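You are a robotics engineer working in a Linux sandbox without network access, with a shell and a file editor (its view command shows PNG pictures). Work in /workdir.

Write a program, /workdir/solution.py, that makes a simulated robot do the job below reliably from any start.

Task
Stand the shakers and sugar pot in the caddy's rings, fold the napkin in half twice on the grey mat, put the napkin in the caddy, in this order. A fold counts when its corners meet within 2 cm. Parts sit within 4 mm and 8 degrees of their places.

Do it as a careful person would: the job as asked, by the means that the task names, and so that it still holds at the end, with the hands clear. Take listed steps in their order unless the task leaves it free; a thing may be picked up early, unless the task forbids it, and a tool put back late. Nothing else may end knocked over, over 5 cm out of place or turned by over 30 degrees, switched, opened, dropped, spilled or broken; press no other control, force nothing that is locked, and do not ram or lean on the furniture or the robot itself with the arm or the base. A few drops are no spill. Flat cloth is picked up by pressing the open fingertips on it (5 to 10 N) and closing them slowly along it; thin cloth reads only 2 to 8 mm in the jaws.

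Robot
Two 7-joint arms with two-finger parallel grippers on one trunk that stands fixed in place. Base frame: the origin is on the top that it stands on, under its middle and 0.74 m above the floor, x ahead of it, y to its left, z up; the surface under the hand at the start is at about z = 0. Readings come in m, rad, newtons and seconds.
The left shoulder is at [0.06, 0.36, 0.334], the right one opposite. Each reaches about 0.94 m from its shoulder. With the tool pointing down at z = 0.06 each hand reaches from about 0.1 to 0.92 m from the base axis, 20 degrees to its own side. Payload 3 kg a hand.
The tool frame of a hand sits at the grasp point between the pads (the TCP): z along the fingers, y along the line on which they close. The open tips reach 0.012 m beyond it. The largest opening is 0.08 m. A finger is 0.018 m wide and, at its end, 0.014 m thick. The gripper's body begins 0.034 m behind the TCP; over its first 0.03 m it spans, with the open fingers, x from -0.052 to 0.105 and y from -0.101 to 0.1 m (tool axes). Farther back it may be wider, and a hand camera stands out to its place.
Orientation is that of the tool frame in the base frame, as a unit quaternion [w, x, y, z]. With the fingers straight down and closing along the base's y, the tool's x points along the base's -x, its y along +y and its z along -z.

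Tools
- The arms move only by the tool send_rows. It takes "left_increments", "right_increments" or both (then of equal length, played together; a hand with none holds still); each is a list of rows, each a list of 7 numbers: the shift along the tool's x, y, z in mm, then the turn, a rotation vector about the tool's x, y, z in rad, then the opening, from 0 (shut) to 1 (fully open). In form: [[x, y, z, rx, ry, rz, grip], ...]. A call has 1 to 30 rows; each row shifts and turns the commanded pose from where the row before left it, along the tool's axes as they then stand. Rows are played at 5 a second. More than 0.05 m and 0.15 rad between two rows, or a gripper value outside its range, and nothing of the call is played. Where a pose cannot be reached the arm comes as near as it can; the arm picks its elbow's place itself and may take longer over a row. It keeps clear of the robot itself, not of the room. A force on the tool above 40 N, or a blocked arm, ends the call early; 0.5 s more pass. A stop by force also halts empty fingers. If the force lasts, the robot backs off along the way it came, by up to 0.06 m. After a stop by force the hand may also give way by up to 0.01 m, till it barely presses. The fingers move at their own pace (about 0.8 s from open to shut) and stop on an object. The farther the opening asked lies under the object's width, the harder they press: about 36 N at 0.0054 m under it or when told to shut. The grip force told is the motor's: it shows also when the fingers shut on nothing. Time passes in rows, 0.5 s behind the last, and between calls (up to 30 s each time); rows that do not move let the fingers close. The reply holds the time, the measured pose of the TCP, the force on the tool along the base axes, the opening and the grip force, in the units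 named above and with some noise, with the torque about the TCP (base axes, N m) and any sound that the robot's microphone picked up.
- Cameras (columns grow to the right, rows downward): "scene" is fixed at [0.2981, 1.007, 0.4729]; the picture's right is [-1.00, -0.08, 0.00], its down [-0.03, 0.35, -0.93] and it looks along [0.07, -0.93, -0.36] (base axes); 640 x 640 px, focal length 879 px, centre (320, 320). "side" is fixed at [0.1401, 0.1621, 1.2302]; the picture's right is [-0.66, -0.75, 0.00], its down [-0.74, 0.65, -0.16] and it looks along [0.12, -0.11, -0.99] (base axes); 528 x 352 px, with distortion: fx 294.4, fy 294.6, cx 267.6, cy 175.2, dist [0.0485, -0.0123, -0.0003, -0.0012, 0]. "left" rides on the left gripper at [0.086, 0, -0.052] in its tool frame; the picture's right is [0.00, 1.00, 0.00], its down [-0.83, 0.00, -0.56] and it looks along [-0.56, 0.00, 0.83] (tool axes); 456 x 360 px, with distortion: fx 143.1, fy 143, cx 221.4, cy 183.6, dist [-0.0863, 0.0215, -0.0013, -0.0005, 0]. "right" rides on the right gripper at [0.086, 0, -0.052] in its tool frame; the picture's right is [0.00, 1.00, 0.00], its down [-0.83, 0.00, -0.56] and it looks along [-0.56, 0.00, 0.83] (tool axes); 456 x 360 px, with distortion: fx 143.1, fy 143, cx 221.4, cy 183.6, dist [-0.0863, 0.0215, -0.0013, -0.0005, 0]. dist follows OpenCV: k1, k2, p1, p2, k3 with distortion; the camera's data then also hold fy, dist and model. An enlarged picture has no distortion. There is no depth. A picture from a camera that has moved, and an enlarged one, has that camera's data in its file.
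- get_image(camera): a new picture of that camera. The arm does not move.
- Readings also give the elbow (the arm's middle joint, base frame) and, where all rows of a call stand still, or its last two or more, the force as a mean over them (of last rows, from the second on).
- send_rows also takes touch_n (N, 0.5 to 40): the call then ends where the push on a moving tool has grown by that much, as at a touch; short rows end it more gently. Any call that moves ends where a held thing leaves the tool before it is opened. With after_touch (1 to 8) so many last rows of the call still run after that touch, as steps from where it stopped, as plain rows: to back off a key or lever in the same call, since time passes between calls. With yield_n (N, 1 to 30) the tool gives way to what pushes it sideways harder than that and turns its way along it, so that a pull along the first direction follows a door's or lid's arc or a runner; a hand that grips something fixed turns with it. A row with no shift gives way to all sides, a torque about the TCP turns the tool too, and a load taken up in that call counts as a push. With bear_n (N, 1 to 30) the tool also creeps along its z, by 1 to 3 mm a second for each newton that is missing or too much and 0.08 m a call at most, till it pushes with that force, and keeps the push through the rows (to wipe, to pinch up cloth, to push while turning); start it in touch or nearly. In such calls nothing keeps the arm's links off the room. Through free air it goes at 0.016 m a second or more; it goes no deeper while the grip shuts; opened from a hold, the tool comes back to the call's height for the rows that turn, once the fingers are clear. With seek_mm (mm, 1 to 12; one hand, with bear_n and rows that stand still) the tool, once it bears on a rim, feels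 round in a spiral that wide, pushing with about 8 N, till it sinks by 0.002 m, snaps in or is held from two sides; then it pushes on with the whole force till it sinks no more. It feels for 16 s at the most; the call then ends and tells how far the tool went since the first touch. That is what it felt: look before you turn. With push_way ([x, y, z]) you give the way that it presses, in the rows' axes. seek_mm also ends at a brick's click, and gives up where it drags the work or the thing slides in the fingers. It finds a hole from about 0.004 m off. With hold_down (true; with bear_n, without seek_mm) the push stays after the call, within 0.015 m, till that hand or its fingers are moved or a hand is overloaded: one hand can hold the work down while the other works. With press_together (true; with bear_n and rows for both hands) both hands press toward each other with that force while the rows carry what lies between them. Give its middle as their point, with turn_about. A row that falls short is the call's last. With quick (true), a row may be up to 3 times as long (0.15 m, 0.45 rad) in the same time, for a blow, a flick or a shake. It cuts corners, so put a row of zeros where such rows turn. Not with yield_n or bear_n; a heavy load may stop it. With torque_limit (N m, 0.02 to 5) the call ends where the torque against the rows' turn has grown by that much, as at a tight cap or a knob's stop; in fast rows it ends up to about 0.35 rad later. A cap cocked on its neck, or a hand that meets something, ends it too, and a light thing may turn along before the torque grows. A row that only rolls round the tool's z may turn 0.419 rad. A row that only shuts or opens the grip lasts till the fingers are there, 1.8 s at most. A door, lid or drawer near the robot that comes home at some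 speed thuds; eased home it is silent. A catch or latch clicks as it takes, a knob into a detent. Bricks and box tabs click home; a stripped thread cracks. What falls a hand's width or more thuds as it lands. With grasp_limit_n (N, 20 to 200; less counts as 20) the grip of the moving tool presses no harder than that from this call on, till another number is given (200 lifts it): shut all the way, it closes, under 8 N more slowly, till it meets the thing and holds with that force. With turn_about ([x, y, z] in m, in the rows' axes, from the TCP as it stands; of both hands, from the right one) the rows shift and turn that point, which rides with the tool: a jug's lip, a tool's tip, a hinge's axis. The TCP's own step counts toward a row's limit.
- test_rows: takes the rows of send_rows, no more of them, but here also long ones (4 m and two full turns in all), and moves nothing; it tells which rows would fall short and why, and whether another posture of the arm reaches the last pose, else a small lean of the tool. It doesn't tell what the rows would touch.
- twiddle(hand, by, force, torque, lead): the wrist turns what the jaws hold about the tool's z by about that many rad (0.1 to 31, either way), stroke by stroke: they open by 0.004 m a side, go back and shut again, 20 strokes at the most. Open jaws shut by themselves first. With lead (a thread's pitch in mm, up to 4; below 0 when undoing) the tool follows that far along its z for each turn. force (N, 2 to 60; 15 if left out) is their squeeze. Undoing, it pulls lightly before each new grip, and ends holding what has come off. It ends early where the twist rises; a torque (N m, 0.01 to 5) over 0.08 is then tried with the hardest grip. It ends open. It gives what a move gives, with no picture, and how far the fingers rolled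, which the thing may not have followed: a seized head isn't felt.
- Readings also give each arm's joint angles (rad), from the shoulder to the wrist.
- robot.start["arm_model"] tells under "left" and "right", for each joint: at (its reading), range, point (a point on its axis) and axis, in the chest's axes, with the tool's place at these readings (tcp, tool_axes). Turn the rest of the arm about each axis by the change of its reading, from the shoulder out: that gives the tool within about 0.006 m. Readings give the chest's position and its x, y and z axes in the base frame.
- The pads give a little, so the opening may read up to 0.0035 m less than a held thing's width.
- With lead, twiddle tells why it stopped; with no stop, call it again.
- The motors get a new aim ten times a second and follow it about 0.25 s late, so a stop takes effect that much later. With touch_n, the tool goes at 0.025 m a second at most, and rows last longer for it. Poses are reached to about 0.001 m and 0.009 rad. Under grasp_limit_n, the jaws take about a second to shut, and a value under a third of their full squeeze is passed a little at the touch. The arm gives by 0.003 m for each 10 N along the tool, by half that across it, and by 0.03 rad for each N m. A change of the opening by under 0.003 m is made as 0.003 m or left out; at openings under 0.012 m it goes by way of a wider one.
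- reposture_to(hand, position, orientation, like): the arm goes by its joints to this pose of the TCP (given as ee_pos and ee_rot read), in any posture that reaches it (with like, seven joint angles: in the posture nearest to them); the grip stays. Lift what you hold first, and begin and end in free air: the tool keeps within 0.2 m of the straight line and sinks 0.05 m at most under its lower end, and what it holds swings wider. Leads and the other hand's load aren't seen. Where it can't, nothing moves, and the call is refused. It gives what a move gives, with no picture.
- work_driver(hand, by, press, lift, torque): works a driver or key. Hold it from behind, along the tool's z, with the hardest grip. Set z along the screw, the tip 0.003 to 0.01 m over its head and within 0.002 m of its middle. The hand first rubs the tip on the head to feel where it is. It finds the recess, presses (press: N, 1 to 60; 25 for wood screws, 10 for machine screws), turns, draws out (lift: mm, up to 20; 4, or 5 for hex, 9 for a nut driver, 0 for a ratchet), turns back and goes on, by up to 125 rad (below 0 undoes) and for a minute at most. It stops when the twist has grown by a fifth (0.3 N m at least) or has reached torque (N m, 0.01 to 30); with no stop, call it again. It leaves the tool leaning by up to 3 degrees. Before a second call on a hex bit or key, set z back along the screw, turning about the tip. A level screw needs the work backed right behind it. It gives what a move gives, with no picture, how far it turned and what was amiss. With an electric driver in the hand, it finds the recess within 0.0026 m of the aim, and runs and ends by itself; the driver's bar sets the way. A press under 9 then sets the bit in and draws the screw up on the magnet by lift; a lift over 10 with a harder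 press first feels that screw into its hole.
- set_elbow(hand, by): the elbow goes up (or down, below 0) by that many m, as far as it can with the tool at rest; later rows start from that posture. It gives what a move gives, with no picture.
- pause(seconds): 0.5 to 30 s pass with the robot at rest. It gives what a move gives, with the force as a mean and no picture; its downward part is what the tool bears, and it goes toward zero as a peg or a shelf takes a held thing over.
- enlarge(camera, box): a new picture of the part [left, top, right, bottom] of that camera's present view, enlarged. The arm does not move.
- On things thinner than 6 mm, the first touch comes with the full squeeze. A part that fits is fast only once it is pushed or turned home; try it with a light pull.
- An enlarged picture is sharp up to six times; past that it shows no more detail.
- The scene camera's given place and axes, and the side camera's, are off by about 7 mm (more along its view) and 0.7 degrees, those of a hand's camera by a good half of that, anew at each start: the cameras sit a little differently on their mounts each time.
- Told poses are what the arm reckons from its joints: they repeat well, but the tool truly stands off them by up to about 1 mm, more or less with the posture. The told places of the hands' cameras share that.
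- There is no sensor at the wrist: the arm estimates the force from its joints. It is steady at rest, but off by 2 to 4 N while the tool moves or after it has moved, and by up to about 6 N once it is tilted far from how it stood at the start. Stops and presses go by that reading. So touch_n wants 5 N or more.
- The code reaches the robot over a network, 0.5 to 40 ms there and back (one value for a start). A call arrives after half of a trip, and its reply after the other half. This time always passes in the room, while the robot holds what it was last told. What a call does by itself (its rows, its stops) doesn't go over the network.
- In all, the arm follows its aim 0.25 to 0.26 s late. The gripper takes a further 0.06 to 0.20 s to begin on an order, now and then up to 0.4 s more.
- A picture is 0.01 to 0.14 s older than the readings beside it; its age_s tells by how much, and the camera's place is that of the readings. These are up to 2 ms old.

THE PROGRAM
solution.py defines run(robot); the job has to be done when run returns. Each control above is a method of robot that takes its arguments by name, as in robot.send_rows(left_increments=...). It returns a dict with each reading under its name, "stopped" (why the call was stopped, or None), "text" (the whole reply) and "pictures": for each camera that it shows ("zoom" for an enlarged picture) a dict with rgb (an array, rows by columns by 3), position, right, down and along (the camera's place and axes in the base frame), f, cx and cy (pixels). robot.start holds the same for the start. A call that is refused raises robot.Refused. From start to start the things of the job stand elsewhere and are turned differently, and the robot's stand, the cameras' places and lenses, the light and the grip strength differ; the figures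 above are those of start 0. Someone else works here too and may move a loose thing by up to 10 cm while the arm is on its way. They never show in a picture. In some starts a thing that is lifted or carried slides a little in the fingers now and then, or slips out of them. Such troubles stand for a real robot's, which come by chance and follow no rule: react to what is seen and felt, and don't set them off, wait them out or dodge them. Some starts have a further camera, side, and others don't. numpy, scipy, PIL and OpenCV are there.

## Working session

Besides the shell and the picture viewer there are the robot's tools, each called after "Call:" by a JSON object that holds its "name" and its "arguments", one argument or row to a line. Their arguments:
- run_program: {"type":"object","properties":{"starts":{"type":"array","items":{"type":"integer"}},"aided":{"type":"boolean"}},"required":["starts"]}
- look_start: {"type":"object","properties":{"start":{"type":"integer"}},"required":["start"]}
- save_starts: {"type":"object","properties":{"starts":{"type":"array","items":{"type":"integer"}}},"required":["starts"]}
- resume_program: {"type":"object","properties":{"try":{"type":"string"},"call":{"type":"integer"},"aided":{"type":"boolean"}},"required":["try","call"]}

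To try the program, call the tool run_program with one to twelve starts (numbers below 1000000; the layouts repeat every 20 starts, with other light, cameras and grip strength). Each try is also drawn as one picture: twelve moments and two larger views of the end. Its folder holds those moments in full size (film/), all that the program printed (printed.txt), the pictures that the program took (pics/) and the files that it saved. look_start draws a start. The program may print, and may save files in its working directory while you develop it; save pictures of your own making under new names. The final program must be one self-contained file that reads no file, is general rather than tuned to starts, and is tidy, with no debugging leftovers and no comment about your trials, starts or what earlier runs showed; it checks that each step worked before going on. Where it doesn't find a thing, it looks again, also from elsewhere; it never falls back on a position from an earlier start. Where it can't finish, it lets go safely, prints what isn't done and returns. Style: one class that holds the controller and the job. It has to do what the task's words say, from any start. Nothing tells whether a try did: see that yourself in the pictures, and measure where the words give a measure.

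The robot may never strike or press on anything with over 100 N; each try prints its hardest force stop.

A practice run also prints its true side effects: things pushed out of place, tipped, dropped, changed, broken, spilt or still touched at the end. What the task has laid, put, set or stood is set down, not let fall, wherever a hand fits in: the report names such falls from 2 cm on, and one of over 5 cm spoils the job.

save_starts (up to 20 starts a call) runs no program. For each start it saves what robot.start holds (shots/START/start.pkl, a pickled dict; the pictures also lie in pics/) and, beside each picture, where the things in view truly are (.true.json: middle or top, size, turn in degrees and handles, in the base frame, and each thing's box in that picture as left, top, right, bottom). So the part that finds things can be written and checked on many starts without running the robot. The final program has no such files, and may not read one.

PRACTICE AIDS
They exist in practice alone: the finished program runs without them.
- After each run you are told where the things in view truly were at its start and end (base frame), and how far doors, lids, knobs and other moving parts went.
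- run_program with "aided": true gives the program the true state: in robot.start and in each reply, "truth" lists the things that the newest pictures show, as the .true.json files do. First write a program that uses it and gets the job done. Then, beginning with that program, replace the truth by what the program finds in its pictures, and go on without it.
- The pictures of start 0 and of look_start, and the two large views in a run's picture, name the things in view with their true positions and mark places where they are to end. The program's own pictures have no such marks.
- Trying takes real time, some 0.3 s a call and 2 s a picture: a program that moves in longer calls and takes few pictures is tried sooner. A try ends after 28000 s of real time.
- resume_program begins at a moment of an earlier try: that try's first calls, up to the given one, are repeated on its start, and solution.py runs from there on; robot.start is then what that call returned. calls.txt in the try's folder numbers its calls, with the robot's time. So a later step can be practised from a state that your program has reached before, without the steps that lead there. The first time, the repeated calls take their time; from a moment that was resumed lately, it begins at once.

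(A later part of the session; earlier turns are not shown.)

Call:
{"name": "run_program", "arguments": {
  "starts": [101,109,112,113,114,115,116,117,118,119,120,123],
  "aided": true
}}

```text
start 101: the program ran to its end; ended at 160 s after 85 calls; force stops 0; side effects: none; picture: runs/111_start101/film.png
truly, at the start (base frame, m): shaker middle [0.232, 0.28, 0.037], turned 112.0 degrees; shaker middle [0.421, 0.312, 0.037], turned 122.0 degrees; sugar pot middle [0.34, 0.346, 0.037], turned 117.0 degrees; napkin middle [0.276, 0.108, 0.014], its own corners [[0.219, 0.187, 0.001], [0.19, 0.031, 0.001], [0.351, 0.022, 0.001], [0.353, 0.205, 0.001]], 30% lying open; grey mat top [0.4, -0.285, 0.0], turned 90.0 degrees; caddy top [0.575, 0.125, 0.005], turned 90.0 degrees; caddy middle [0.544, 0.125, 0.013], turned 90.0 degrees
truly, at the end (base frame, m): shaker middle [0.232, 0.28, 0.037], turned 112.0 degrees; shaker middle [0.428, 0.048, 0.042], turned 77.0 degrees; sugar pot middle [0.428, 0.124, 0.042], turned 102.0 degrees; napkin middle [0.276, 0.108, 0.014], its own corners [[0.219, 0.187, 0.001], [0.19, 0.031, 0.001], [0.351, 0.022, 0.001], [0.353, 0.205, 0.001]], 30% lying open; grey mat top [0.4, -0.285, 0.0], turned 90.0 degrees; caddy top [0.575, 0.125, 0.005], turned 90.0 degrees; pink t-shirt middle [0.287, -0.716, 0.033], its own corners (two of the hem, then the upper outer ends) [[0.271, -0.763, 0.001], [0.274, -0.698, 0.001], [0.27, -0.63, 0.001], [0.326, -0.78, 0.001]], the middle of its top edge [0.284, -0.672, 0.04], 18% lying open; folded purple t-shirt middle [0.541, -0.694, 0.052], turned -90.0 degrees; folded purple t-shirt middle [0.547, -0.7, 0.031], turned -89.0 degrees; folded purple t-shirt middle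 [0.55, -0.695, 0.01], turned -91.0 degrees

start 109: the program ran to its end; ended at 151 s after 64 calls; force stops 0; side effects: none; picture: runs/111_start109/film.png
truly, at the start (base frame, m): shaker middle [0.17, 0.244, 0.037], turned 77.0 degrees; shaker middle [0.234, 0.257, 0.037], turned 87.0 degrees; sugar pot middle [0.266, 0.326, 0.037], turned 115.0 degrees; napkin middle [0.276, 0.108, 0.014], its own corners [[0.219, 0.187, 0.001], [0.19, 0.031, 0.001], [0.351, 0.022, 0.001], [0.353, 0.205, 0.001]], 30% lying open; grey mat top [0.4, -0.285, 0.0], turned 90.0 degrees; caddy top [0.575, 0.125, 0.005], turned 90.0 degrees; caddy middle [0.544, 0.125, 0.013], turned 90.0 degrees
truly, at the end (base frame, m): shaker middle [0.17, 0.244, 0.037], turned 77.0 degrees; shaker middle [0.234, 0.257, 0.037], turned 87.0 degrees; sugar pot middle [0.266, 0.326, 0.037], turned 115.0 degrees; napkin middle [0.276, 0.108, 0.014], its own corners [[0.219, 0.187, 0.001], [0.19, 0.031, 0.001], [0.351, 0.022, 0.001], [0.353, 0.205, 0.001]], 30% lying open; grey mat top [0.4, -0.285, 0.0], turned 90.0 degrees; caddy top [0.575, 0.125, 0.005], turned 90.0 degrees; pink t-shirt middle [0.287, -0.716, 0.033], its own corners (two of the hem, then the upper outer ends) [[0.271, -0.763, 0.001], [0.274, -0.698, 0.001], [0.27, -0.63, 0.001], [0.326, -0.78, 0.001]], the middle of its top edge [0.284, -0.672, 0.04], 18% lying open; folded purple t-shirt middle [0.541, -0.694, 0.052], turned -90.0 degrees; folded purple t-shirt middle [0.547, -0.7, 0.031], turned -89.0 degrees; folded purple t-shirt middle [0.55, -0.695, 0.01], turned -91.0 degrees

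start 112: the program ran to its end; ended at 175 s after 88 calls; force stops 0; side effects: none; picture: runs/111_start112/film.png
truly, at the start (base frame, m): shaker middle [0.132, 0.253, 0.037], turned 100.0 degrees; shaker middle [0.294, 0.264, 0.037], turned 99.0 degrees; sugar pot middle [0.385, 0.342, 0.037], turned 108.0 degrees; napkin middle [0.276, 0.108, 0.014], its own corners [[0.219, 0.187, 0.001], [0.19, 0.031, 0.001], [0.351, 0.022, 0.001], [0.353, 0.205, 0.001]], 30% lying open; grey mat top [0.4, -0.285, 0.0], turned 90.0 degrees; caddy top [0.575, 0.125, 0.005], turned 90.0 degrees; caddy middle [0.544, 0.125, 0.013], turned 90.0 degrees
truly, at the end (base frame, m): shaker middle [0.132, 0.253, 0.037], turned 100.0 degrees; shaker middle [0.429, 0.047, 0.042], turned -112.0 degrees; sugar pot middle [0.427, 0.126, 0.042], turned 108.0 degrees; napkin middle [0.276, 0.108, 0.014], its own corners [[0.219, 0.187, 0.001], [0.19, 0.031, 0.001], [0.351, 0.022, 0.001], [0.353, 0.205, 0.001]], 30% lying open; grey mat top [0.4, -0.285, 0.0], turned 90.0 degrees; caddy top [0.575, 0.125, 0.005], turned 90.0 degrees; pink t-shirt middle [0.287, -0.716, 0.033], its own corners (two of the hem, then the upper outer ends) [[0.271, -0.763, 0.001], [0.274, -0.698, 0.001], [0.27, -0.63, 0.001], [0.326, -0.78, 0.001]], the middle of its top edge [0.284, -0.672, 0.04], 18% lying open; folded purple t-shirt middle [0.541, -0.694, 0.052], turned -90.0 degrees; folded purple t-shirt middle [0.547, -0.7, 0.031], turned -89.0 degrees; folded purple t-shirt middle [0.55, -0.696, 0.01], turned -91.0 degrees

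start 113: the program ran to its end; ended at 168 s after 89 calls; force stops 0; side effects: none; picture: runs/111_start113/film.png
truly, at the start (base frame, m): shaker middle [0.132, 0.218, 0.037], turned 95.0 degrees; shaker middle [0.311, 0.205, 0.037], turned 75.0 degrees; sugar pot middle [0.24, 0.234, 0.037], turned 127.0 degrees; napkin middle [0.226, 0.058, 0.014], its own corners [[0.169, 0.137, 0.001], [0.14, -0.019, 0.001], [0.301, -0.028, 0.001], [0.303, 0.155, 0.001]], 30% lying open; grey mat top [0.35, -0.335, 0.0], turned 90.0 degrees; caddy top [0.525, 0.075, 0.005], turned 90.0 degrees; caddy middle [0.494, 0.075, 0.013], turned 90.0 degrees
truly, at the end (base frame, m): shaker middle [0.132, 0.218, 0.037], turned 95.0 degrees; shaker middle [0.377, -0.003, 0.042], turned 59.0 degrees; sugar pot middle [0.378, 0.076, 0.042], turned -128.0 degrees; napkin middle [0.226, 0.058, 0.014], its own corners [[0.169, 0.137, 0.001], [0.14, -0.019, 0.001], [0.301, -0.028, 0.001], [0.303, 0.155, 0.001]], 30% lying open; grey mat top [0.35, -0.335, 0.0], turned 90.0 degrees; caddy top [0.525, 0.075, 0.005], turned 90.0 degrees; folded purple t-shirt middle [0.491, -0.744, 0.052], turned -90.0 degrees; folded purple t-shirt middle [0.497, -0.75, 0.031], turned -89.0 degrees; pink t-shirt middle [0.237, -0.766, 0.033], its own corners (two of the hem, then the upper outer ends) [[0.221, -0.813, 0.001], [0.224, -0.748, 0.001], [0.22, -0.68, 0.001], [0.276, -0.83, 0.001]], the middle of its top edge [0.234, -0.722, 0.04], 18% lying open; folded purple t-shirt middle [0.5, -0.745, 0.01], turned -91.0 degrees

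start 114: the program ran to its end; ended at 349 s after 166 calls; force stops 0; side effects: none; picture: runs/111_start114/film.png
truly, at the start (base frame, m): shaker middle [0.303, 0.297, 0.037], turned 129.0 degrees; shaker middle [0.454, 0.289, 0.037], turned 73.0 degrees; sugar pot middle [0.379, 0.351, 0.037], turned 103.0 degrees; napkin middle [0.276, 0.108, 0.014], its own corners [[0.219, 0.187, 0.001], [0.19, 0.031, 0.001], [0.351, 0.022, 0.001], [0.353, 0.205, 0.001]], 30% lying open; grey mat top [0.4, -0.285, 0.0], turned 90.0 degrees; caddy top [0.575, 0.125, 0.005], turned 90.0 degrees; caddy middle [0.544, 0.125, 0.013], turned 90.0 degrees
truly, at the end (base frame, m): shaker middle [0.427, 0.205, 0.042], turned -6.0 degrees; shaker middle [0.427, 0.048, 0.042], turned 13.0 degrees; sugar pot middle [0.427, 0.126, 0.042], turned 104.0 degrees; napkin middle [0.579, 0.127, 0.01], its own corners [[0.508, 0.026, 0.016], [0.506, 0.048, 0.007], [0.489, 0.055, 0.007], [0.503, 0.053, 0.01]], 27% lying open; grey mat top [0.4, -0.285, 0.0], turned 90.0 degrees; caddy top [0.575, 0.127, 0.005], turned 90.0 degrees; pink t-shirt middle [0.287, -0.716, 0.033], its own corners (two of the hem, then the upper outer ends) [[0.271, -0.763, 0.001], [0.274, -0.698, 0.001], [0.27, -0.63, 0.001], [0.326, -0.78, 0.001]], the middle of its top edge [0.284, -0.672, 0.04], 18% lying open; folded purple t-shirt middle [0.541, -0.694, 0.052], turned -90.0 degrees; folded purple t-shirt middle [0.547, -0.7, 0.031], turned -89.0 degrees; folded purple t-shirt middle [0.55, -0.695, 0.01], turned -91.0 degrees

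start 115: the program ran to its end; ended at 396 s after 192 calls; force stops 0; side effects: none; picture: runs/111_start115/film.png
truly, at the start (base frame, m): shaker middle [0.272, 0.299, 0.037], turned 95.0 degrees; shaker middle [0.355, 0.269, 0.037], turned 105.0 degrees; sugar pot middle [0.363, 0.353, 0.037], turned 104.0 degrees; napkin middle [0.276, 0.108, 0.014], its own corners [[0.219, 0.187, 0.001], [0.19, 0.031, 0.001], [0.351, 0.022, 0.001], [0.353, 0.205, 0.001]], 30% lying open; grey mat top [0.4, -0.285, 0.0], turned 90.0 degrees; caddy top [0.575, 0.125, 0.005], turned 90.0 degrees; caddy middle [0.544, 0.125, 0.013], turned 90.0 degrees
truly, at the end (base frame, m): shaker middle [0.427, 0.204, 0.042], turned -163.0 degrees; shaker middle [0.428, 0.046, 0.042], turned 31.0 degrees; sugar pot middle [0.428, 0.124, 0.042], turned 119.0 degrees; napkin middle [0.579, 0.121, 0.011], its own corners [[0.506, 0.018, 0.014], [0.508, 0.037, 0.007], [0.493, 0.047, 0.009], [0.515, 0.046, 0.011]], 26% lying open; grey mat top [0.4, -0.285, 0.0], turned 90.0 degrees; caddy top [0.575, 0.126, 0.005], turned 90.0 degrees; pink t-shirt middle [0.287, -0.716, 0.033], its own corners (two of the hem, then the upper outer ends) [[0.271, -0.763, 0.001], [0.274, -0.698, 0.001], [0.27, -0.63, 0.001], [0.326, -0.78, 0.001]], the middle of its top edge [0.284, -0.672, 0.04], 18% lying open; folded purple t-shirt middle [0.541, -0.694, 0.052], turned -90.0 degrees; folded purple t-shirt middle [0.547, -0.7, 0.031], turned -89.0 degrees; folded purple t-shirt middle [0.55, -0.695, 0.01], turned -91.0 degrees

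start 116: the program ran to its end; ended at 350 s after 168 calls; force stops 0; side effects: none; picture: runs/111_start116/film.png
truly, at the start (base frame, m): shaker middle [0.283, 0.231, 0.037], turned 97.0 degrees; shaker middle [0.336, 0.282, 0.037], turned 86.0 degrees; sugar pot middle [0.38, 0.358, 0.037], turned 58.0 degrees; napkin middle [0.276, 0.108, 0.014], its own corners [[0.219, 0.187, 0.001], [0.19, 0.031, 0.001], [0.351, 0.022, 0.001], [0.353, 0.205, 0.001]], 30% lying open; grey mat top [0.4, -0.285, 0.0], turned 90.0 degrees; caddy top [0.575, 0.125, 0.005], turned 90.0 degrees; caddy middle [0.544, 0.125, 0.013], turned 90.0 degrees
truly, at the end (base frame, m): shaker middle [0.427, 0.202, 0.042], turned -113.0 degrees; shaker middle [0.428, 0.046, 0.042], turned 71.0 degrees; sugar pot middle [0.427, 0.124, 0.042], turned 58.0 degrees; napkin middle [0.583, 0.126, 0.01], its own corners [[0.501, 0.036, 0.009], [0.506, 0.051, 0.007], [0.498, 0.041, 0.011], [0.519, 0.05, 0.016]], 25% lying open; grey mat top [0.4, -0.285, 0.0], turned 90.0 degrees; caddy top [0.575, 0.125, 0.005], turned 90.0 degrees; pink t-shirt middle [0.287, -0.716, 0.033], its own corners (two of the hem, then the upper outer ends) [[0.271, -0.763, 0.001], [0.274, -0.698, 0.001], [0.27, -0.63, 0.001], [0.326, -0.78, 0.001]], the middle of its top edge [0.284, -0.672, 0.04], 18% lying open; folded purple t-shirt middle [0.541, -0.694, 0.052], turned -90.0 degrees; folded purple t-shirt middle [0.547, -0.7, 0.031], turned -89.0 degrees; folded purple t-shirt middle [0.55, -0.695, 0.01], turned -91.0 degrees

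start 117: the program ran to its end; ended at 366 s after 170 calls; force stops 0; side effects: none; picture: runs/111_start117/film.png
truly, at the start (base frame, m): shaker middle [0.285, 0.312, 0.037], turned 127.0 degrees; shaker middle [0.307, 0.252, 0.037], turned 102.0 degrees; sugar pot middle [0.408, 0.34, 0.037], turned 72.0 degrees; napkin middle [0.276, 0.108, 0.014], its own corners [[0.219, 0.187, 0.001], [0.19, 0.031, 0.001], [0.351, 0.022, 0.001], [0.353, 0.205, 0.001]], 30% lying open; grey mat top [0.4, -0.285, 0.0], turned 90.0 degrees; caddy top [0.575, 0.125, 0.005], turned 90.0 degrees; caddy middle [0.544, 0.125, 0.013], turned 90.0 degrees
truly, at the end (base frame, m): shaker middle [0.427, 0.202, 0.042], turned 7.0 degrees; shaker middle [0.427, 0.047, 0.042], turned 57.0 degrees; sugar pot middle [0.429, 0.124, 0.042], turned 74.0 degrees; napkin middle [0.576, 0.116, 0.01], its own corners [[0.504, 0.014, 0.016], [0.501, 0.04, 0.006], [0.486, 0.045, 0.006], [0.489, 0.052, 0.008]], 27% lying open; grey mat top [0.4, -0.285, 0.0], turned 90.0 degrees; caddy top [0.575, 0.125, 0.005], turned 90.0 degrees; pink t-shirt middle [0.287, -0.716, 0.033], its own corners (two of the hem, then the upper outer ends) [[0.271, -0.763, 0.001], [0.274, -0.698, 0.001], [0.27, -0.63, 0.001], [0.326, -0.78, 0.001]], the middle of its top edge [0.284, -0.672, 0.04], 18% lying open; folded purple t-shirt middle [0.541, -0.694, 0.052], turned -90.0 degrees; folded purple t-shirt middle [0.547, -0.7, 0.031], turned -89.0 degrees; folded purple t-shirt middle [0.55, -0.695, 0.01], turned -91.0 degrees

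start 118: the program ran to its end; ended at 162 s after 87 calls; force stops 0; side effects: none; picture: runs/111_start118/film.png
truly, at the start (base frame, m): shaker middle [0.084, 0.174, 0.037], turned 84.0 degrees; shaker middle [0.333, 0.239, 0.037], turned 96.0 degrees; sugar pot middle [0.33, 0.323, 0.037], turned 101.0 degrees; napkin middle [0.276, 0.108, 0.014], its own corners [[0.219, 0.187, 0.001], [0.19, 0.031, 0.001], [0.351, 0.022, 0.001], [0.353, 0.205, 0.001]], 30% lying open; grey mat top [0.4, -0.285, 0.0], turned 90.0 degrees; caddy top [0.575, 0.125, 0.005], turned 90.0 degrees; caddy middle [0.544, 0.125, 0.013], turned 90.0 degrees
truly, at the end (base frame, m): shaker middle [0.084, 0.174, 0.037], turned 84.0 degrees; shaker middle [0.427, 0.047, 0.042], turned 81.0 degrees; sugar pot middle [0.428, 0.124, 0.042], turned 86.0 degrees; napkin middle [0.276, 0.108, 0.014], its own corners [[0.219, 0.187, 0.001], [0.19, 0.031, 0.001], [0.351, 0.022, 0.001], [0.353, 0.205, 0.001]], 30% lying open; grey mat top [0.4, -0.285, 0.0], turned 90.0 degrees; caddy top [0.575, 0.125, 0.005], turned 90.0 degrees; pink t-shirt middle [0.287, -0.716, 0.033], its own corners (two of the hem, then the upper outer ends) [[0.271, -0.763, 0.001], [0.274, -0.698, 0.001], [0.27, -0.63, 0.001], [0.326, -0.78, 0.001]], the middle of its top edge [0.284, -0.672, 0.04], 18% lying open; folded purple t-shirt middle [0.541, -0.694, 0.052], turned -90.0 degrees; folded purple t-shirt middle [0.547, -0.7, 0.031], turned -89.0 degrees; folded purple t-shirt middle [0.55, -0.695, 0.01], turned -91.0 degrees

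start 119: the program ran to its end; ended at 177 s after 89 calls; force stops 0; side effects: none; picture: runs/111_start119/film.png
truly, at the start (base frame, m): shaker middle [0.257, 0.33, 0.037], turned 62.0 degrees; shaker middle [0.253, 0.26, 0.037], turned 97.0 degrees; sugar pot middle [0.366, 0.325, 0.037], turned 73.0 degrees; napkin middle [0.276, 0.108, 0.014], its own corners [[0.219, 0.187, 0.001], [0.19, 0.031, 0.001], [0.351, 0.022, 0.001], [0.353, 0.205, 0.001]], 30% lying open; grey mat top [0.4, -0.285, 0.0], turned 90.0 degrees; caddy top [0.575, 0.125, 0.005], turned 90.0 degrees; caddy middle [0.544, 0.125, 0.013], turned 90.0 degrees
truly, at the end (base frame, m): shaker middle [0.257, 0.33, 0.037], turned 62.0 degrees; shaker middle [0.429, 0.048, 0.042], turned -83.0 degrees; sugar pot middle [0.428, 0.124, 0.042], turned 73.0 degrees; napkin middle [0.276, 0.108, 0.014], its own corners [[0.219, 0.187, 0.001], [0.19, 0.031, 0.001], [0.351, 0.022, 0.001], [0.353, 0.205, 0.001]], 30% lying open; grey mat top [0.4, -0.285, 0.0], turned 90.0 degrees; caddy top [0.575, 0.125, 0.005], turned 90.0 degrees; pink t-shirt middle [0.287, -0.716, 0.033], its own corners (two of the hem, then the upper outer ends) [[0.271, -0.763, 0.001], [0.274, -0.698, 0.001], [0.27, -0.63, 0.001], [0.326, -0.78, 0.001]], the middle of its top edge [0.284, -0.672, 0.04], 18% lying open; folded purple t-shirt middle [0.541, -0.694, 0.052], turned -90.0 degrees; folded purple t-shirt middle [0.547, -0.7, 0.031], turned -89.0 degrees; folded purple t-shirt middle [0.55, -0.695, 0.01], turned -91.0 degrees

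start 120: the program ran to its end; ended at 137 s after 69 calls; force stops 0; side effects: none; picture: runs/111_start120/film.png
truly, at the start (base frame, m): shaker middle [0.137, 0.21, 0.037], turned 102.0 degrees; shaker middle [0.464, 0.287, 0.037], turned 108.0 degrees; sugar pot middle [0.249, 0.316, 0.037], turned 91.0 degrees; napkin middle [0.276, 0.108, 0.014], its own corners [[0.219, 0.187, 0.001], [0.19, 0.031, 0.001], [0.351, 0.022, 0.001], [0.353, 0.205, 0.001]], 30% lying open; grey mat top [0.4, -0.285, 0.0], turned 90.0 degrees; caddy top [0.575, 0.125, 0.005], turned 90.0 degrees; caddy middle [0.544, 0.125, 0.013], turned 90.0 degrees
truly, at the end (base frame, m): shaker middle [0.137, 0.21, 0.037], turned 102.0 degrees; shaker middle [0.429, 0.047, 0.042], turned 63.0 degrees; sugar pot middle [0.249, 0.316, 0.037], turned 91.0 degrees; napkin middle [0.276, 0.108, 0.014], its own corners [[0.219, 0.187, 0.001], [0.19, 0.031, 0.001], [0.351, 0.022, 0.001], [0.353, 0.205, 0.001]], 30% lying open; grey mat top [0.4, -0.285, 0.0], turned 90.0 degrees; caddy top [0.575, 0.125, 0.005], turned 90.0 degrees; pink t-shirt middle [0.287, -0.716, 0.033], its own corners (two of the hem, then the upper outer ends) [[0.271, -0.763, 0.001], [0.274, -0.698, 0.001], [0.27, -0.63, 0.001], [0.326, -0.78, 0.001]], the middle of its top edge [0.284, -0.672, 0.04], 18% lying open; folded purple t-shirt middle [0.541, -0.694, 0.052], turned -90.0 degrees; folded purple t-shirt middle [0.547, -0.7, 0.031], turned -89.0 degrees; folded purple t-shirt middle [0.55, -0.695, 0.01], turned -91.0 degrees

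start 123: the program ran to its end; ended at 165 s after 87 calls; force stops 0; side effects: none; picture: runs/111_start123/film.png
truly, at the start (base frame, m): shaker middle [0.132, 0.166, 0.037], turned 78.0 degrees; shaker middle [0.346, 0.255, 0.037], turned 122.0 degrees; sugar pot middle [0.369, 0.357, 0.037], turned 122.0 degrees; napkin middle [0.276, 0.108, 0.014], its own corners [[0.219, 0.187, 0.001], [0.19, 0.031, 0.001], [0.351, 0.022, 0.001], [0.353, 0.205, 0.001]], 30% lying open; grey mat top [0.4, -0.285, 0.0], turned 90.0 degrees; caddy top [0.575, 0.125, 0.005], turned 90.0 degrees; caddy middle [0.544, 0.125, 0.013], turned 90.0 degrees
truly, at the end (base frame, m): shaker middle [0.132, 0.166, 0.037], turned 78.0 degrees; shaker middle [0.427, 0.048, 0.042], turned 95.0 degrees; sugar pot middle [0.427, 0.125, 0.042], turned 122.0 degrees; napkin middle [0.276, 0.108, 0.014], its own corners [[0.219, 0.187, 0.001], [0.19, 0.031, 0.001], [0.351, 0.022, 0.001], [0.353, 0.205, 0.001]], 30% lying open; grey mat top [0.4, -0.285, 0.0], turned 90.0 degrees; caddy top [0.575, 0.125, 0.005], turned 90.0 degrees; pink t-shirt middle [0.287, -0.716, 0.033], its own corners (two of the hem, then the upper outer ends) [[0.271, -0.763, 0.001], [0.274, -0.698, 0.001], [0.27, -0.63, 0.001], [0.326, -0.78, 0.001]], the middle of its top edge [0.284, -0.672, 0.04], 18% lying open; folded purple t-shirt middle [0.541, -0.694, 0.052], turned -90.0 degrees; folded purple t-shirt middle [0.547, -0.7, 0.031], turned -89.0 degrees; folded purple t-shirt middle [0.55, -0.696, 0.01], turned -91.0 degrees
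```

```bash
cd /workdir; for s in 101 109 120; do echo == $s; tail -22 runs/111_start$s/log.txt | cut -c1-220; done; grep -c "Not done" runs/111_start*/log.txt; python3 st.py 111
```

```text
== 101
[61 108s]    pic right look_from_above look
[63 110s]    pic right look_from_above look
[63 110s]    cand shaker [232. 270.] [233. 281.] None [0.7646 0.7038] [0.5145 0.2961]
[63 110s] Trouble: no way to take the shakers or the pot was found
[66 119s]    pic right look_from_above look
[68 121s]    pic right look_from_above look
[68 121s]    cand shaker [232. 270.] [233. 282.] None [0.7785 0.6854] [0.3392 0.3088]
[68 121s] Trouble: no way to take the shakers or the pot was found
[71 130s]    pic right look_from_above look
[73 132s]    pic right look_from_above look
[73 132s]    cand shaker [232. 270.] [233. 282.] None [0.7729 0.6677] [0.4065 0.302 ]
[73 132s] Trouble: no way to take the shakers or the pot was found
[76 141s]    pic right look_from_above look
[78 143s]    pic right look_from_above look
[78 143s]    cand shaker [232. 270.] [233. 281.] None [0.784  0.6788] [0.3082 0.4114]
[78 143s] Trouble: no way to take the shakers or the pot was found
[81 152s]    pic right look_from_above look
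[83 154s]    pic right look_from_above look
[83 154s]    cand shaker [236. 270.] [233. 281.] None [0.7829 0.7042] [0.3885 0.4024]
[83 154s] Trouble: no way to take the shakers or the pot was found
[84 160s] Not done: the shakers and the pot aren't all in their rings
[85 160s] K end [[219, 187, 1], [190, 31, 1], [351, 22, 1], [353, 205, 1]] open 0.3 top 0.043 gaps [159, 183, 135, 161, 211, 238]
== 109
[49 110s]    cand shaker [176. 246.] [171. 245.] None [0.7251 0.7372 0.7308] [0.5465 0.3909 0.6492]
[49 110s]    cand shaker [236. 258.] [235. 258.] None [0.728  0.7588 0.6702] [0.3241 0.1131 0.4678]
[49 110s]    cand sugar pot [272. 306.] [267. 327.] None [0.8275 0.7604 0.7367] [0.501  0.1318 0.1205]
[49 110s] Trouble: no way to take the shakers or the pot was found
[52 120s]    pic right look_from_above look
[54 122s]    pic right look_from_above look
[54 122s]    cand shaker [176. 234.] [171. 245.] None [0.7528 0.712 ] [0.4911 0.3561]
[54 122s]    cand shaker [228. 246.] [235. 258.] None [0.7375 0.7782] [0.3972 0.0888]
[54 122s]    cand sugar pot [272. 306.] [268. 328.] None [0.849  0.7662] [0.4903 0.1283]
[54 122s] Trouble: no way to take the shakers or the pot was found
[57 133s]    pic right look_from_above look
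[59 135s]    pic right look_from_above look
[59 135s]    cand shaker [176. 234.] [171. 245.] None [0.7359 0.7245] [0.4702 0.4145]
[59 135s]    cand shaker [228. 250.] [236. 258.] None [0.7413 0.7643] [0.3242 0.1132]
[59 135s]    cand sugar pot [268. 306.] [268. 328.] None [0.8452 0.7511] [0.5116 0.1409]
[62 144s]    pic left look_from_above look
[62 144s]    cand shaker [176. 242.] [171. 245.] None [0.7362 0.7258 0.7093] [0.4719 0.4164 0.5652]
[62 144s]    cand shaker [240. 258.] [235. 258.] None [0.738 0.755 0.672] [0.3237 0.1228 0.4619]
[62 144s]    cand sugar pot [268. 306.] [267. 327.] None [0.8316 0.751  0.7434] [0.5032 0.1194 0.1193]
[62 144s] Trouble: no way to take the shakers or the pot was found
[63 151s] Not done: the shakers and the pot aren't all in their rings
[64 151s] K end [[219, 187, 1], [190, 31, 1], [351, 22, 1], [353, 205, 1]] open 0.3 top 0.043 gaps [159, 183, 135, 161, 211, 238]
== 120
[50 92s]    pic right look_from_above look
[52 95s]    pic right look_from_above look
[52 95s]    cand shaker [140. 198.] [137. 209.] None [0.715  0.6924] [0.3293 0.3477]
[52 95s]    cand sugar pot [252. 294.] [249. 314.] None [0.83   0.7517] [0.5568 0.123 ]
[52 95s] Trouble: no way to take the shakers or the pot was found
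[55 104s]    pic right look_from_above look
[57 107s]    pic right look_from_above look
[57 107s]    cand shaker [144. 202.] [137. 209.] None [0.69   0.6836] [0.3885 0.3127]
[57 107s]    cand sugar pot [252. 290.] [249. 314.] None [0.8341 0.7546] [0.554  0.1305]
[57 107s] Trouble: no way to take the shakers or the pot was found
[60 116s]    pic right look_from_above look
[62 119s]    pic right look_from_above look
[62 119s]    cand shaker [144. 202.] [139. 209.] None [0.6813 0.6428] [0.448  0.3524]
[62 119s]    cand sugar pot [252. 294.] [249. 315.] None [0.8309 0.7491] [0.532  0.1687]
[62 119s] Trouble: no way to take the shakers or the pot was found
[65 128s]    pic right look_from_above look
[67 131s]    pic right look_from_above look
[67 131s]    cand shaker [144. 202.] [137. 209.] None [0.6863 0.6797] [0.4352 0.3466]
[67 131s]    cand sugar pot [252. 294.] [249. 314.] None [0.8333 0.77  ] [0.5344 0.1222]
[67 131s] Trouble: no way to take the shakers or the pot was found
[68 137s] Not done: the shakers and the pot aren't all in their rings
[69 137s] K end [[219, 187, 1], [190, 31, 1], [351, 22, 1], [353, 205, 1]] open 0.3 top 0.043 gaps [159, 183, 135, 161, 211, 238]
runs/111_start101/log.txt:1
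runs/111_start109/log.txt:1
runs/111_start112/log.txt:1
runs/111_start113/log.txt:1
runs/111_start114/log.txt:0
runs/111_start115/log.txt:0
runs/111_start116/log.txt:0
runs/111_start117/log.txt:0
runs/111_start118/log.txt:1
runs/111_start119/log.txt:1
runs/111_start120/log.txt:1
runs/111_start123/log.txt:1
101 n0 T7  no way to take the shakers or the pot was found
109 n0 T7  no way to take the shakers or the pot was found
112 n0 T8  no way to take the shakers or the pot was found
113 n0 T7  no way to take the shakers or the pot was found
114 n4 F1(4 7 -4)(1 -5 5) |(2 11 0)(-6 4 5)(8 4 7) 14 |(-2 22 -9)(-19 29 -9)(-5 27 -6) 35 T1  an arm fell short of its aim
115 n4 F1(5 4 0)(-2 -6 5) |(4 6 1)(-5 1 5)(10 1 10) 15 |(2 19 -7)(-13 29 -5)(9 28 -3) 32 T2  the hand met something on its way to the sugar pot
116 n4 F1(2 5 -4)(-2 -5 8) |(1 8 1)(-5 0 7)(7 5 11) 13 |(5 15 -2)(-3 5 2)(18 14 7) 23
117 n4 F1(2 4 -2)(-2 -7 6) |(1 8 1)(-7 2 10)(3 6 12) 13 |(-3 26 -10)(-18 31 -10)(-15 38 -8) 41 T1  an arm fell short of its aim
118 n0 T7  no way to take the shakers or the pot was found
119 n0 T8  no way to take the shakers or the pot was found
120 n0 T7  no way to take the shakers or the pot was found
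123 n0 T7  no way to take the shakers or the pot was found
```

```bash
cd /workdir && ls -d runs/02[1-4]* | tr '\n' ' '; f=$(ls -d runs/024* | head -1); grep -n -A8 "def reaches" $f/solution.py; grep -n -A12 "def hand_points" $f/solution.py; grep -n -A16 "def posts" $f/solution.py; for r in 030 040 050 060 070 080 090 100; do f=$(ls -d runs/$r* | head -1); echo $r $(grep -A6 "def reaches" $f/solution.py | grep return); done; grep -B6 -A6 "fell short" runs/111_start11[47]/log.txt | cut -c1-230
```

```text
runs/021_start0 runs/021_start12 runs/021_start13 runs/021_start9 runs/022_start0 runs/022_start1 runs/022_start13 runs/022_start18 runs/022_start2 runs/022_start3 runs/023_start10 runs/023_start18 runs/023_start4 runs/023_start5 runs/023_start6 runs/023_start7 runs/023_start8 runs/024_start11 runs/024_start14 runs/024_start8 485:    def reaches(self, hand, position, rotation):
486-        """A quick estimate of whether the arm can take a pose."""
487-        wrist = backed_off(position, rotation, 0.207) - self.shoulder[hand]
488-        turn = self.wrist_turn(hand, position, yaw_of(rotation))
489-        return length(wrist) < 0.79 and length(wrist[:2]) > 0.33 and abs(turn) < WRIST_RANGE
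490-
491-    def rows_for(self, paths, step, turn):
492-        """Rows that take hands together through waypoints (position, rotation, opening); None keeps a part."""
493-        now = {hand: (*self.pose(hand), self.opening[hand]) for hand in paths}
411:def hand_points(opening):
412-    """Points on the fingers, body, camera and wrist, in the tool frame."""
413-    def block(xs, ys, zs):
414-        return np.stack(np.meshgrid(xs, ys, zs), -1).reshape(-1, 3)
415-
416-    across = np.linspace(-0.101, 0.101, 15)
417-    parts = [block((-0.009, 0.009), np.outer((-1, 1), (opening / 2, opening / 2 + thick)).ravel(), z)
418-             for z, thick in ((0.012, 0.014), (-0.011, 0.02), (-0.034, 0.028))]
419-    parts += [block((-0.02, 0.0, 0.02), across, -0.034), block((-0.032, 0.032), across, (-0.05, -0.08, -0.11)),
420-              block(-0.052, (-0.02, 0.02), (-0.05, -0.085)),
421-              block((0.05, 0.07, 0.088, 0.105), (-0.015, 0.015), (-0.047, -0.066))]
422-    parts += [circle(np.zeros(2), 0.05, z, 10)[0] for z in (-0.12, -0.17, -0.22, -0.27)]
423-    return np.concatenate(parts)
656:    def posts(self, taken):
657-        """What a hand must keep clear of: the robot's own parts, the caddy and the things but for one."""
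658-        posts = [(0.0, 0.0, 0.08, 0.0, 0.14)]
659-        posts += [(*self.ring_place(ring), bore + RING_WALL, 0.0, CADDY_TOP) for ring, (_, _, bore) in enumerate(RINGS)]
660-        rim = rectangle((*self.caddy, *[2 * TRAY_HALF - 0.01] * 2))
661-        posts += [(*point, 0.007, 0.0, CADDY_TOP) for a, b in zip(rim, np.roll(rim, 1, 0))
662-                  for point in np.linspace(a, b, 14, endpoint=False)]
663-        for x, y, z in self.shoulder.values():
664-            posts += [(x, y, 0.075, 0.0, z), (x, y, 0.13, z - 0.07, z + 0.1)]
665-        for thing in self.loose + [self.seated(ring) for ring in self.filled]:
666-            radius = THINGS[thing.kind]["radius"]
667-            if thing is not taken and thing.yaw is None:
668-                posts.append((*thing.place, radius, 0.0, THING_TOP + thing.floor))
669-            elif thing is not taken:
670-                posts += [(*thing.place + k * direction(thing.yaw), radius, 0.0, 2 * radius) for k in (-0.035, 0.0, 0.01)]
671-        return posts
672-
030 return length(wrist) < 0.79 and length(wrist[:2]) > 0.33 and abs(turn) < WRIST_RANGE
040 return length(wrist) < 0.79 and length(wrist[:2]) > 0.33 and abs(turn) < WRIST_RANGE
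050 return length(wrist) < 0.79 and length(wrist[:2]) > 0.33 and abs(turn) < WRIST_RANGE and apart > 0.26
060 return length(wrist) < 0.79 and length(wrist[:2]) > 0.33 and abs(turn) < WRIST_RANGE and apart > 0.26
070 return length(wrist) < 0.79 and length(wrist[:2]) > 0.33 and abs(turn) < WRIST_RANGE and apart > 0.26
080 return length(wrist) < 0.79 and length(wrist[:2]) > 0.33 and abs(turn) < WRIST_RANGE and apart > 0.26
090 return length(wrist) < 0.79 and length(wrist[:2]) > 0.33 and abs(turn) < WRIST_RANGE and apart > 0.26
100 return length(wrist) < 0.79 and length(wrist[:2]) > 0.33 and abs(turn) < WRIST_RANGE and apart > 0.26
runs/111_start114/log.txt-[50 89s] depth -0.0003999999999999976
runs/111_start114/log.txt-[53 92s]    pic left check_caddy look
runs/111_start114/log.txt-[53 92s] caddy [0.5741 0.128  0.0049] 0.7016412014394883
runs/111_start114/log.txt-[54 92s]    pic left ring_holds look
runs/111_start114/log.txt-[54 92s] seated [0.0002 0.0002] [0.6767]
runs/111_start114/log.txt-[55 94s]    >> travel left hand out of reach, approached as far as the arm can: row 5 (row 5: joint 5, 6 at its end (1 is at the shoulder); short by 0.006 m and 0.017 rad)
runs/111_start114/log.txt:[55 94s] Trouble: an arm fell short of its aim
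runs/111_start114/log.txt-[57 98s] plan Thing(kind='sugar pot', place=array([0.3798, 0.3526]), yaw=None, floor=0.0) right 1.05 0.094 4 Thing(kind='sugar pot', place=array([0.4271, 0.1273]), yaw=None, floor=0.005)
runs/111_start114/log.txt-[59 104s]    pic right inspect look
runs/111_start114/log.txt-[59 104s] inspect Thing(kind='sugar pot', place=array([0.3796, 0.352 ]), yaw=None, floor=0.0) [0.7771] [0.1888]
runs/111_start114/log.txt-[64 115s]    pic right check_caddy look
runs/111_start114/log.txt-[64 115s] caddy [0.5748 0.1264 0.003 ] 0.5909169293225742
runs/111_start114/log.txt-[66 118s]    >> lower stopped in row 1 (right hand): the force on the tool changed by as much as was asked; the commanded pose now lies on the row's line, as far along as the tool got
--
runs/111_start117/log.txt-[54 105s] depth 0.000899999999999998
runs/111_start117/log.txt-[57 108s]    pic left check_caddy look
runs/111_start117/log.txt-[57 108s] caddy [ 0.5741  0.1256 -0.0021] 0.7885671947076899
runs/111_start117/log.txt-[58 108s]    pic left ring_holds look
runs/111_start117/log.txt-[58 108s] seated [0.0008 0.0012] [0.7246]
runs/111_start117/log.txt-[59 110s]    >> travel left hand out of reach, approached as far as the arm can: row 1 (row 1: joint 5, 6 at its end (1 is at the shoulder); short by 0.015 m and 0.0 rad)
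runs/111_start117/log.txt:[59 110s] Trouble: an arm fell short of its aim
runs/111_start117/log.txt-[61 114s] plan Thing(kind='sugar pot', place=array([0.4086, 0.3402]), yaw=None, floor=0.0) right 1.05 0.116 4 Thing(kind='sugar pot', place=array([0.4271, 0.1259]), yaw=None, floor=0.005)
runs/111_start117/log.txt-[63 120s]    pic right inspect look
runs/111_start117/log.txt-[63 120s] inspect Thing(kind='sugar pot', place=array([0.4068, 0.3396]), yaw=None, floor=0.0) [0.7557] [0.1593]
runs/111_start117/log.txt-[68 130s]    pic right check_caddy look
runs/111_start117/log.txt-[68 130s] caddy [ 0.5734  0.1238 -0.0052] 0.5552280214233483
runs/111_start117/log.txt-[70 132s]    >> lower stopped in row 1 (right hand): the force on the tool changed by as much as was asked; the commanded pose now lies on the row's line, as far along as the tool got
```

```bash
cd /workdir && for s in 114 115 116 117; do echo == $s; sed -n '/K seen2/,$p' runs/111_start$s/log.txt | grep -v "pic \|KEEP" | cut -c1-200; done; for s in 0 5; do echo == $s; sed -n '/K seen2/,$p' runs/110_start$s/log.txt | grep -v "pic \|KEEP" | cut -c1-200; done; cat ov.py
```

```text
== 114
[148 305s] K seen2 [[417, -283, 2], [419, -272, 2], [411, -279, 7], [425, -279, 9]] open 0.27 top 0.02 gaps [11, 14, 11, 12, 9, 12]
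[148 305s] tray [ 0.4904 -0.1916  0.0915  0.1742  0.1716] 0.40486880513518175 0.2516657250332708
[148 305s] shape 2 [[411, -282], [582, -270], [564, -99], [398, -116]] [ 4.  4. -0. -1.] 0.988
[152 314s] aim4 [[-0.0, 3.0], [12.0, -20.0], [-1.0, 1.0], [-4.0, 0.0]]
[153 320s] press [(np.float64(0.0138), 8.2, 0.569)]
[154 322s] w pinch [0.0024]
[154 322s] tcp [[0.4836, -0.1482, 0.0251], [0.3736, -0.5751, 0.3003]]
[155 322s] K held [[425, -296, 7], [426, -285, 2], [412, -281, 7], [426, -278, 10]] open 0.24 top 0.047 gaps [12, 15, 18, 15, 20, 11]
[158 330s] K laid [[507, 25, 16], [506, 47, 7], [490, 55, 9], [504, 55, 12]] open 0.26 top 0.039 gaps [24, 14, 30, 18, 35, 10]
[164 344s] K seen2 [[508, 26, 16], [506, 48, 7], [489, 55, 7], [503, 53, 10]] open 0.27 top 0.036 gaps [24, 14, 28, 18, 36, 7]
[164 344s] tray [0.5735 0.1302 0.1083 0.1813 0.1994] 0.10182928353327249 0.26454016967823796
[166 349s] K end [[508, 26, 16], [506, 48, 7], [489, 55, 7], [503, 53, 10]] open 0.27 top 0.036 gaps [24, 14, 28, 18, 36, 7]
== 115
[174 352s] K seen2 [[419, -301, 1], [423, -295, 2], [414, -300, 6], [429, -300, 11]] open 0.27 top 0.019 gaps [7, 16, 14, 11, 7, 12]
[174 352s] tray [ 0.4923 -0.213   0.097   0.1761  0.1777] 0.4264903043563755 0.2592999302163718
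[174 352s] shape 2 [[414, -304], [584, -293], [566, -120], [398, -138]] [ 3.  7.  2. -1.] 1.005
[178 362s] aim4 [[0.0, 1.0], [19.0, -21.0], [2.0, -0.0], [-0.0, 2.0]]
[179 367s] press [(np.float64(0.0138), 8.9, 0.609)]
[180 369s] w pinch [0.0049]
[180 369s] tcp [[0.4873, -0.1676, 0.0237], [0.3738, -0.5742, 0.3006]]
[181 369s] K held [[424, -311, 1], [429, -305, 2], [420, -308, 7], [439, -305, 11]] open 0.24 top 0.054 gaps [8, 20, 19, 11, 8, 13]
[184 378s] K laid [[506, 18, 14], [509, 37, 7], [494, 47, 9], [515, 47, 13]] open 0.24 top 0.056 gaps [20, 21, 30, 18, 32, 13]
[189 391s] K seen2 [[506, 18, 14], [508, 37, 7], [493, 47, 9], [515, 46, 11]] open 0.26 top 0.043 gaps [20, 22, 30, 18, 32, 12]
[189 391s] tray [0.5783 0.118  0.0188 0.1745 0.1885] 0.10112725564248767 0.2547963732707498
[192 396s] K end [[506, 18, 14], [508, 37, 7], [493, 47, 9], [515, 46, 11]] open 0.26 top 0.043 gaps [20, 22, 30, 18, 32, 12]
== 116
[151 310s] K seen2 [[420, -295, 1], [421, -287, 2], [415, -295, 8], [427, -290, 12]] open 0.27 top 0.026 gaps [8, 14, 14, 12, 9, 12]
[151 310s] tray [ 0.4926 -0.2046  0.049   0.1776  0.172 ] 0.416882197894065 0.2542774919269775
[151 310s] shape 2 [[416, -295], [583, -287], [566, -115], [401, -128]] [-1.  5. -2.  0.] 1.01
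[155 319s] aim4 [[1.0, -0.0], [18.0, -15.0], [17.0, -2.0], [1.0, -1.0]]
[156 324s] press [(np.float64(0.0143), 7.2, 0.583)]
[157 325s] w pinch [0.0038]
[157 325s] tcp [[0.4872, -0.1615, 0.0243], [0.3733, -0.5744, 0.2999]]
[158 325s] K held [[422, -300, 1], [423, -291, 2], [418, -299, 10], [435, -289, 12]] open 0.24 top 0.049 gaps [9, 20, 20, 12, 10, 16]
[161 334s] K laid [[501, 36, 9], [506, 51, 7], [498, 41, 12], [519, 51, 15]] open 0.23 top 0.047 gaps [16, 23, 24, 14, 7, 15]
[166 346s] K seen2 [[501, 36, 9], [506, 51, 7], [498, 41, 11], [519, 50, 16]] open 0.25 top 0.035 gaps [16, 23, 24, 13, 6, 16]
[166 346s] tray [0.5816 0.1236 0.0275 0.1726 0.1732] 0.09448082632904835 0.24488376297561823
[168 350s] K end [[501, 36, 9], [506, 51, 7], [498, 41, 11], [519, 50, 16]] open 0.25 top 0.035 gaps [16, 23, 24, 13, 6, 16]
== 117
[153 323s] K seen2 [[422, -285, 1], [423, -277, 2], [415, -283, 11], [425, -279, 13]] open 0.27 top 0.02 gaps [8, 11, 14, 13, 12, 11]
[153 323s] tray [ 0.4933 -0.1962  0.0594  0.1733  0.1741] 0.4058725736950352 0.2542681191174338
[153 323s] shape 2 [[414, -283], [585, -278], [573, -107], [401, -118]] [ 3.  3.  4. -2.] 0.994
[157 332s] aim4 [[-0.0, 3.0], [11.0, -22.0], [4.0, 2.0], [1.0, 3.0]]
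[158 338s] press [(np.float64(0.0142), 7.5, 0.586)]
[159 339s] w pinch [0.0027]
[159 339s] tcp [[0.49, -0.1522, 0.0243], [0.3732, -0.5742, 0.3003]]
[160 339s] K held [[429, -302, 2], [430, -294, 2], [421, -297, 11], [432, -290, 13]] open 0.25 top 0.041 gaps [8, 13, 17, 13, 13, 12]
[163 349s] K laid [[504, 14, 16], [501, 40, 6], [486, 45, 6], [492, 50, 9]] open 0.26 top 0.038 gaps [28, 8, 39, 16, 37, 14]
[168 361s] K seen2 [[504, 14, 16], [501, 40, 6], [486, 45, 6], [489, 52, 8]] open 0.27 top 0.037 gaps [28, 8, 42, 16, 37, 17]
[168 361s] tray [ 0.5725  0.1166 -0.0019  0.1744  0.1894] 0.10104348269386532 0.262643537212027
[170 366s] K end [[504, 14, 16], [501, 40, 6], [486, 45, 6], [489, 52, 8]] open 0.27 top 0.037 gaps [28, 8, 42, 16, 37, 17]
== 0
[104 216s] K seen2 [[407, -297, 1], [412, -291, 2], [397, -302, 1], [415, -300, 9]] open 0.28 top 0.024 gaps [8, 20, 12, 19, 11, 12]
[106 218s] K seen2 [[407, -297, 1], [412, -291, 2], [397, -302, 1], [415, -300, 9]] open 0.28 top 0.024 gaps [8, 20, 12, 19, 11, 12]
[110 233s] press [(np.float64(0.0144), 8.0, 0.62)]
[111 234s] w pinch [0.0035]
[111 234s] tcp [[0.4836, -0.1795, 0.0246], [0.3737, -0.5744, 0.3]]
[112 234s] K held [[408, -309, 1], [413, -304, 2], [398, -314, 1], [417, -316, 4]] open 0.24 top 0.042 gaps [7, 19, 12, 18, 11, 13]
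[114 238s] K air [[484, -96, 1], [491, -91, 2], [474, -99, 1], [492, -105, 4]] open 0.22 top 0.079 gaps [9, 19, 12, 19, 10, 14]
[114 238s] tcp [[0.5829, -0.0059, 0.0621], [0.3738, -0.5742, 0.3]]
[117 243s] K laid [[490, 62, 6], [496, 68, 7], [479, 58, 6], [499, 54, 9]] open 0.25 top 0.037 gaps [9, 21, 12, 20, 12, 14]
[117 243s] tcp [[0.5844, 0.1806, 0.0212], [0.3737, -0.5743, 0.3]]
[119 246s] K open [[490, 62, 6], [496, 68, 7], [479, 58, 6], [498, 53, 8]] open 0.26 top 0.035 gaps [9, 20, 12, 20, 12, 15]
[119 246s] tcp [[0.583, 0.199, 0.0196], [0.3737, -0.5743, 0.3]]
[124 257s] K seen2 [[490, 63, 6], [496, 68, 7], [479, 59, 6], [498, 53, 8]] open 0.26 top 0.036 gaps [8, 20, 13, 19, 12, 15]
== 5
[104 218s] K seen2 [[412, -297, 1], [416, -291, 2], [399, -301, 7], [414, -302, 6]] open 0.29 top 0.022 gaps [7, 15, 7, 20, 15, 12]
[106 219s] K seen2 [[412, -297, 1], [416, -291, 2], [399, -301, 7], [414, -302, 6]] open 0.29 top 0.022 gaps [7, 15, 7, 20, 15, 12]
[110 234s] press [(np.float64(0.0142), 9.0, 0.614)]
[111 235s] w pinch [0.0102]
[111 235s] tcp [[0.479, -0.1747, 0.0245], [0.3737, -0.5739, 0.2996]]
[112 235s] K held [[423, -314, 1], [426, -308, 2], [410, -319, 6], [426, -320, 5]] open 0.25 top 0.052 gaps [7, 16, 8, 20, 15, 12]
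[114 240s] K air [[513, -119, 1], [517, -114, 2], [500, -123, 7], [515, -126, 5]] open 0.22 top 0.089 gaps [6, 15, 8, 20, 15, 13]
[114 240s] tcp [[0.5828, -0.005, 0.062], [0.3737, -0.5739, 0.2996]]
[117 244s] K laid [[513, 44, 6], [517, 51, 7], [499, 40, 6], [516, 38, 9]] open 0.25 top 0.049 gaps [8, 17, 7, 21, 15, 13]
[117 244s] tcp [[0.5839, 0.1798, 0.0213], [0.3737, -0.574, 0.2996]]
[119 248s] K open [[513, 45, 6], [517, 52, 7], [499, 40, 6], [517, 40, 9]] open 0.27 top 0.038 gaps [8, 18, 7, 22, 15, 12]
[119 248s] tcp [[0.5824, 0.199, 0.0194], [0.3737, -0.5739, 0.2997]]
[124 259s] K seen2 [[513, 46, 6], [517, 53, 7], [499, 41, 6], [517, 41, 9]] open 0.27 top 0.039 gaps [8, 18, 7, 22, 15, 12]
from lib import *
import re
# ov.py cols cell tag[:k[:back]],.. runs : top-down views with contrast, grid every 50 mm
cols,cell=int(sys.argv[1]),float(sys.argv[2]); ims=[]
for run in sorted(sum([glob.glob('/workdir/runs/'+a) for a in sys.argv[4:]],[]),key=lambda d:(d[:17],int(d.split('start')[1]))):
    run=run.split('/')[-1]; L=open(f'/workdir/runs/{run}/log.txt').read().split('\n')
    for spec in sys.argv[3].split(','):
        tag,k,back=(spec.split(':')+['-1','1'][len(spec.split(':'))-1:])
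        idx=[i for i,l in enumerate(L) if 'K '+tag in l]
        if not idx: continue
        n=[int(re.match(r'\[(\d+)',l).group(1)) for l in L[:idx[int(k)]] if '   pic ' in l][-int(back)]
        v=P(run,n); m=cloth_mask(v); o=outline_of(v,m,0.004); lo,hi=o.min(0)-0.012,o.max(0)+0.012
        im=np.float32(top(v,lo,hi,cell,0.004)); g=np.log(im.mean(2)+5); M=np.float32(sample(np.float32(m),project(v,at(floor_grid(lo,hi,cell),0.004)))>.5)
        bl=cv2.GaussianBlur(g*M,(0,0),.012/cell)/(cv2.GaussianBlur(M,(0,0),.012/cell)+1e-6); im=np.uint8(np.clip(140+600*(g-bl),0,255)*M); im=np.dstack([im]*3)
        px=lambda p:(int(round((p[1]-lo[1])/cell)),int(round((p[0]-lo[0])/cell)))
        for t in v['picture'].get('truth') or []:
            if t['name']=='napkin':
                for j,p in enumerate(on_plane(v,project(v,np.array(t['own_corners'])),0.004)): cv2.circle(im,px(p),3,[(255,0,255),(255,0,0),(0,0,255),(0,200,0)][j],-1)
        for y in np.arange(-.6,.3,.05):
            for x in np.arange(.1,.7,.05): cv2.circle(im,px((x,y)),1,(0,255,255),-1)
        cv2.putText(im,run[9:]+':%d'%n,(3,12),0,.45,(255,255,0)); ims.append(im)
save(ims,cols)
```

```bash
cd /workdir && python3 ov.py 4 0.0006 seen2:0,seen2:-1 '111_start11[4-7]' && ls -la v/m.png
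```

```text
-rw-r--r-- 1 agent agent 1103673 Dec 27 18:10 v/m.png
```

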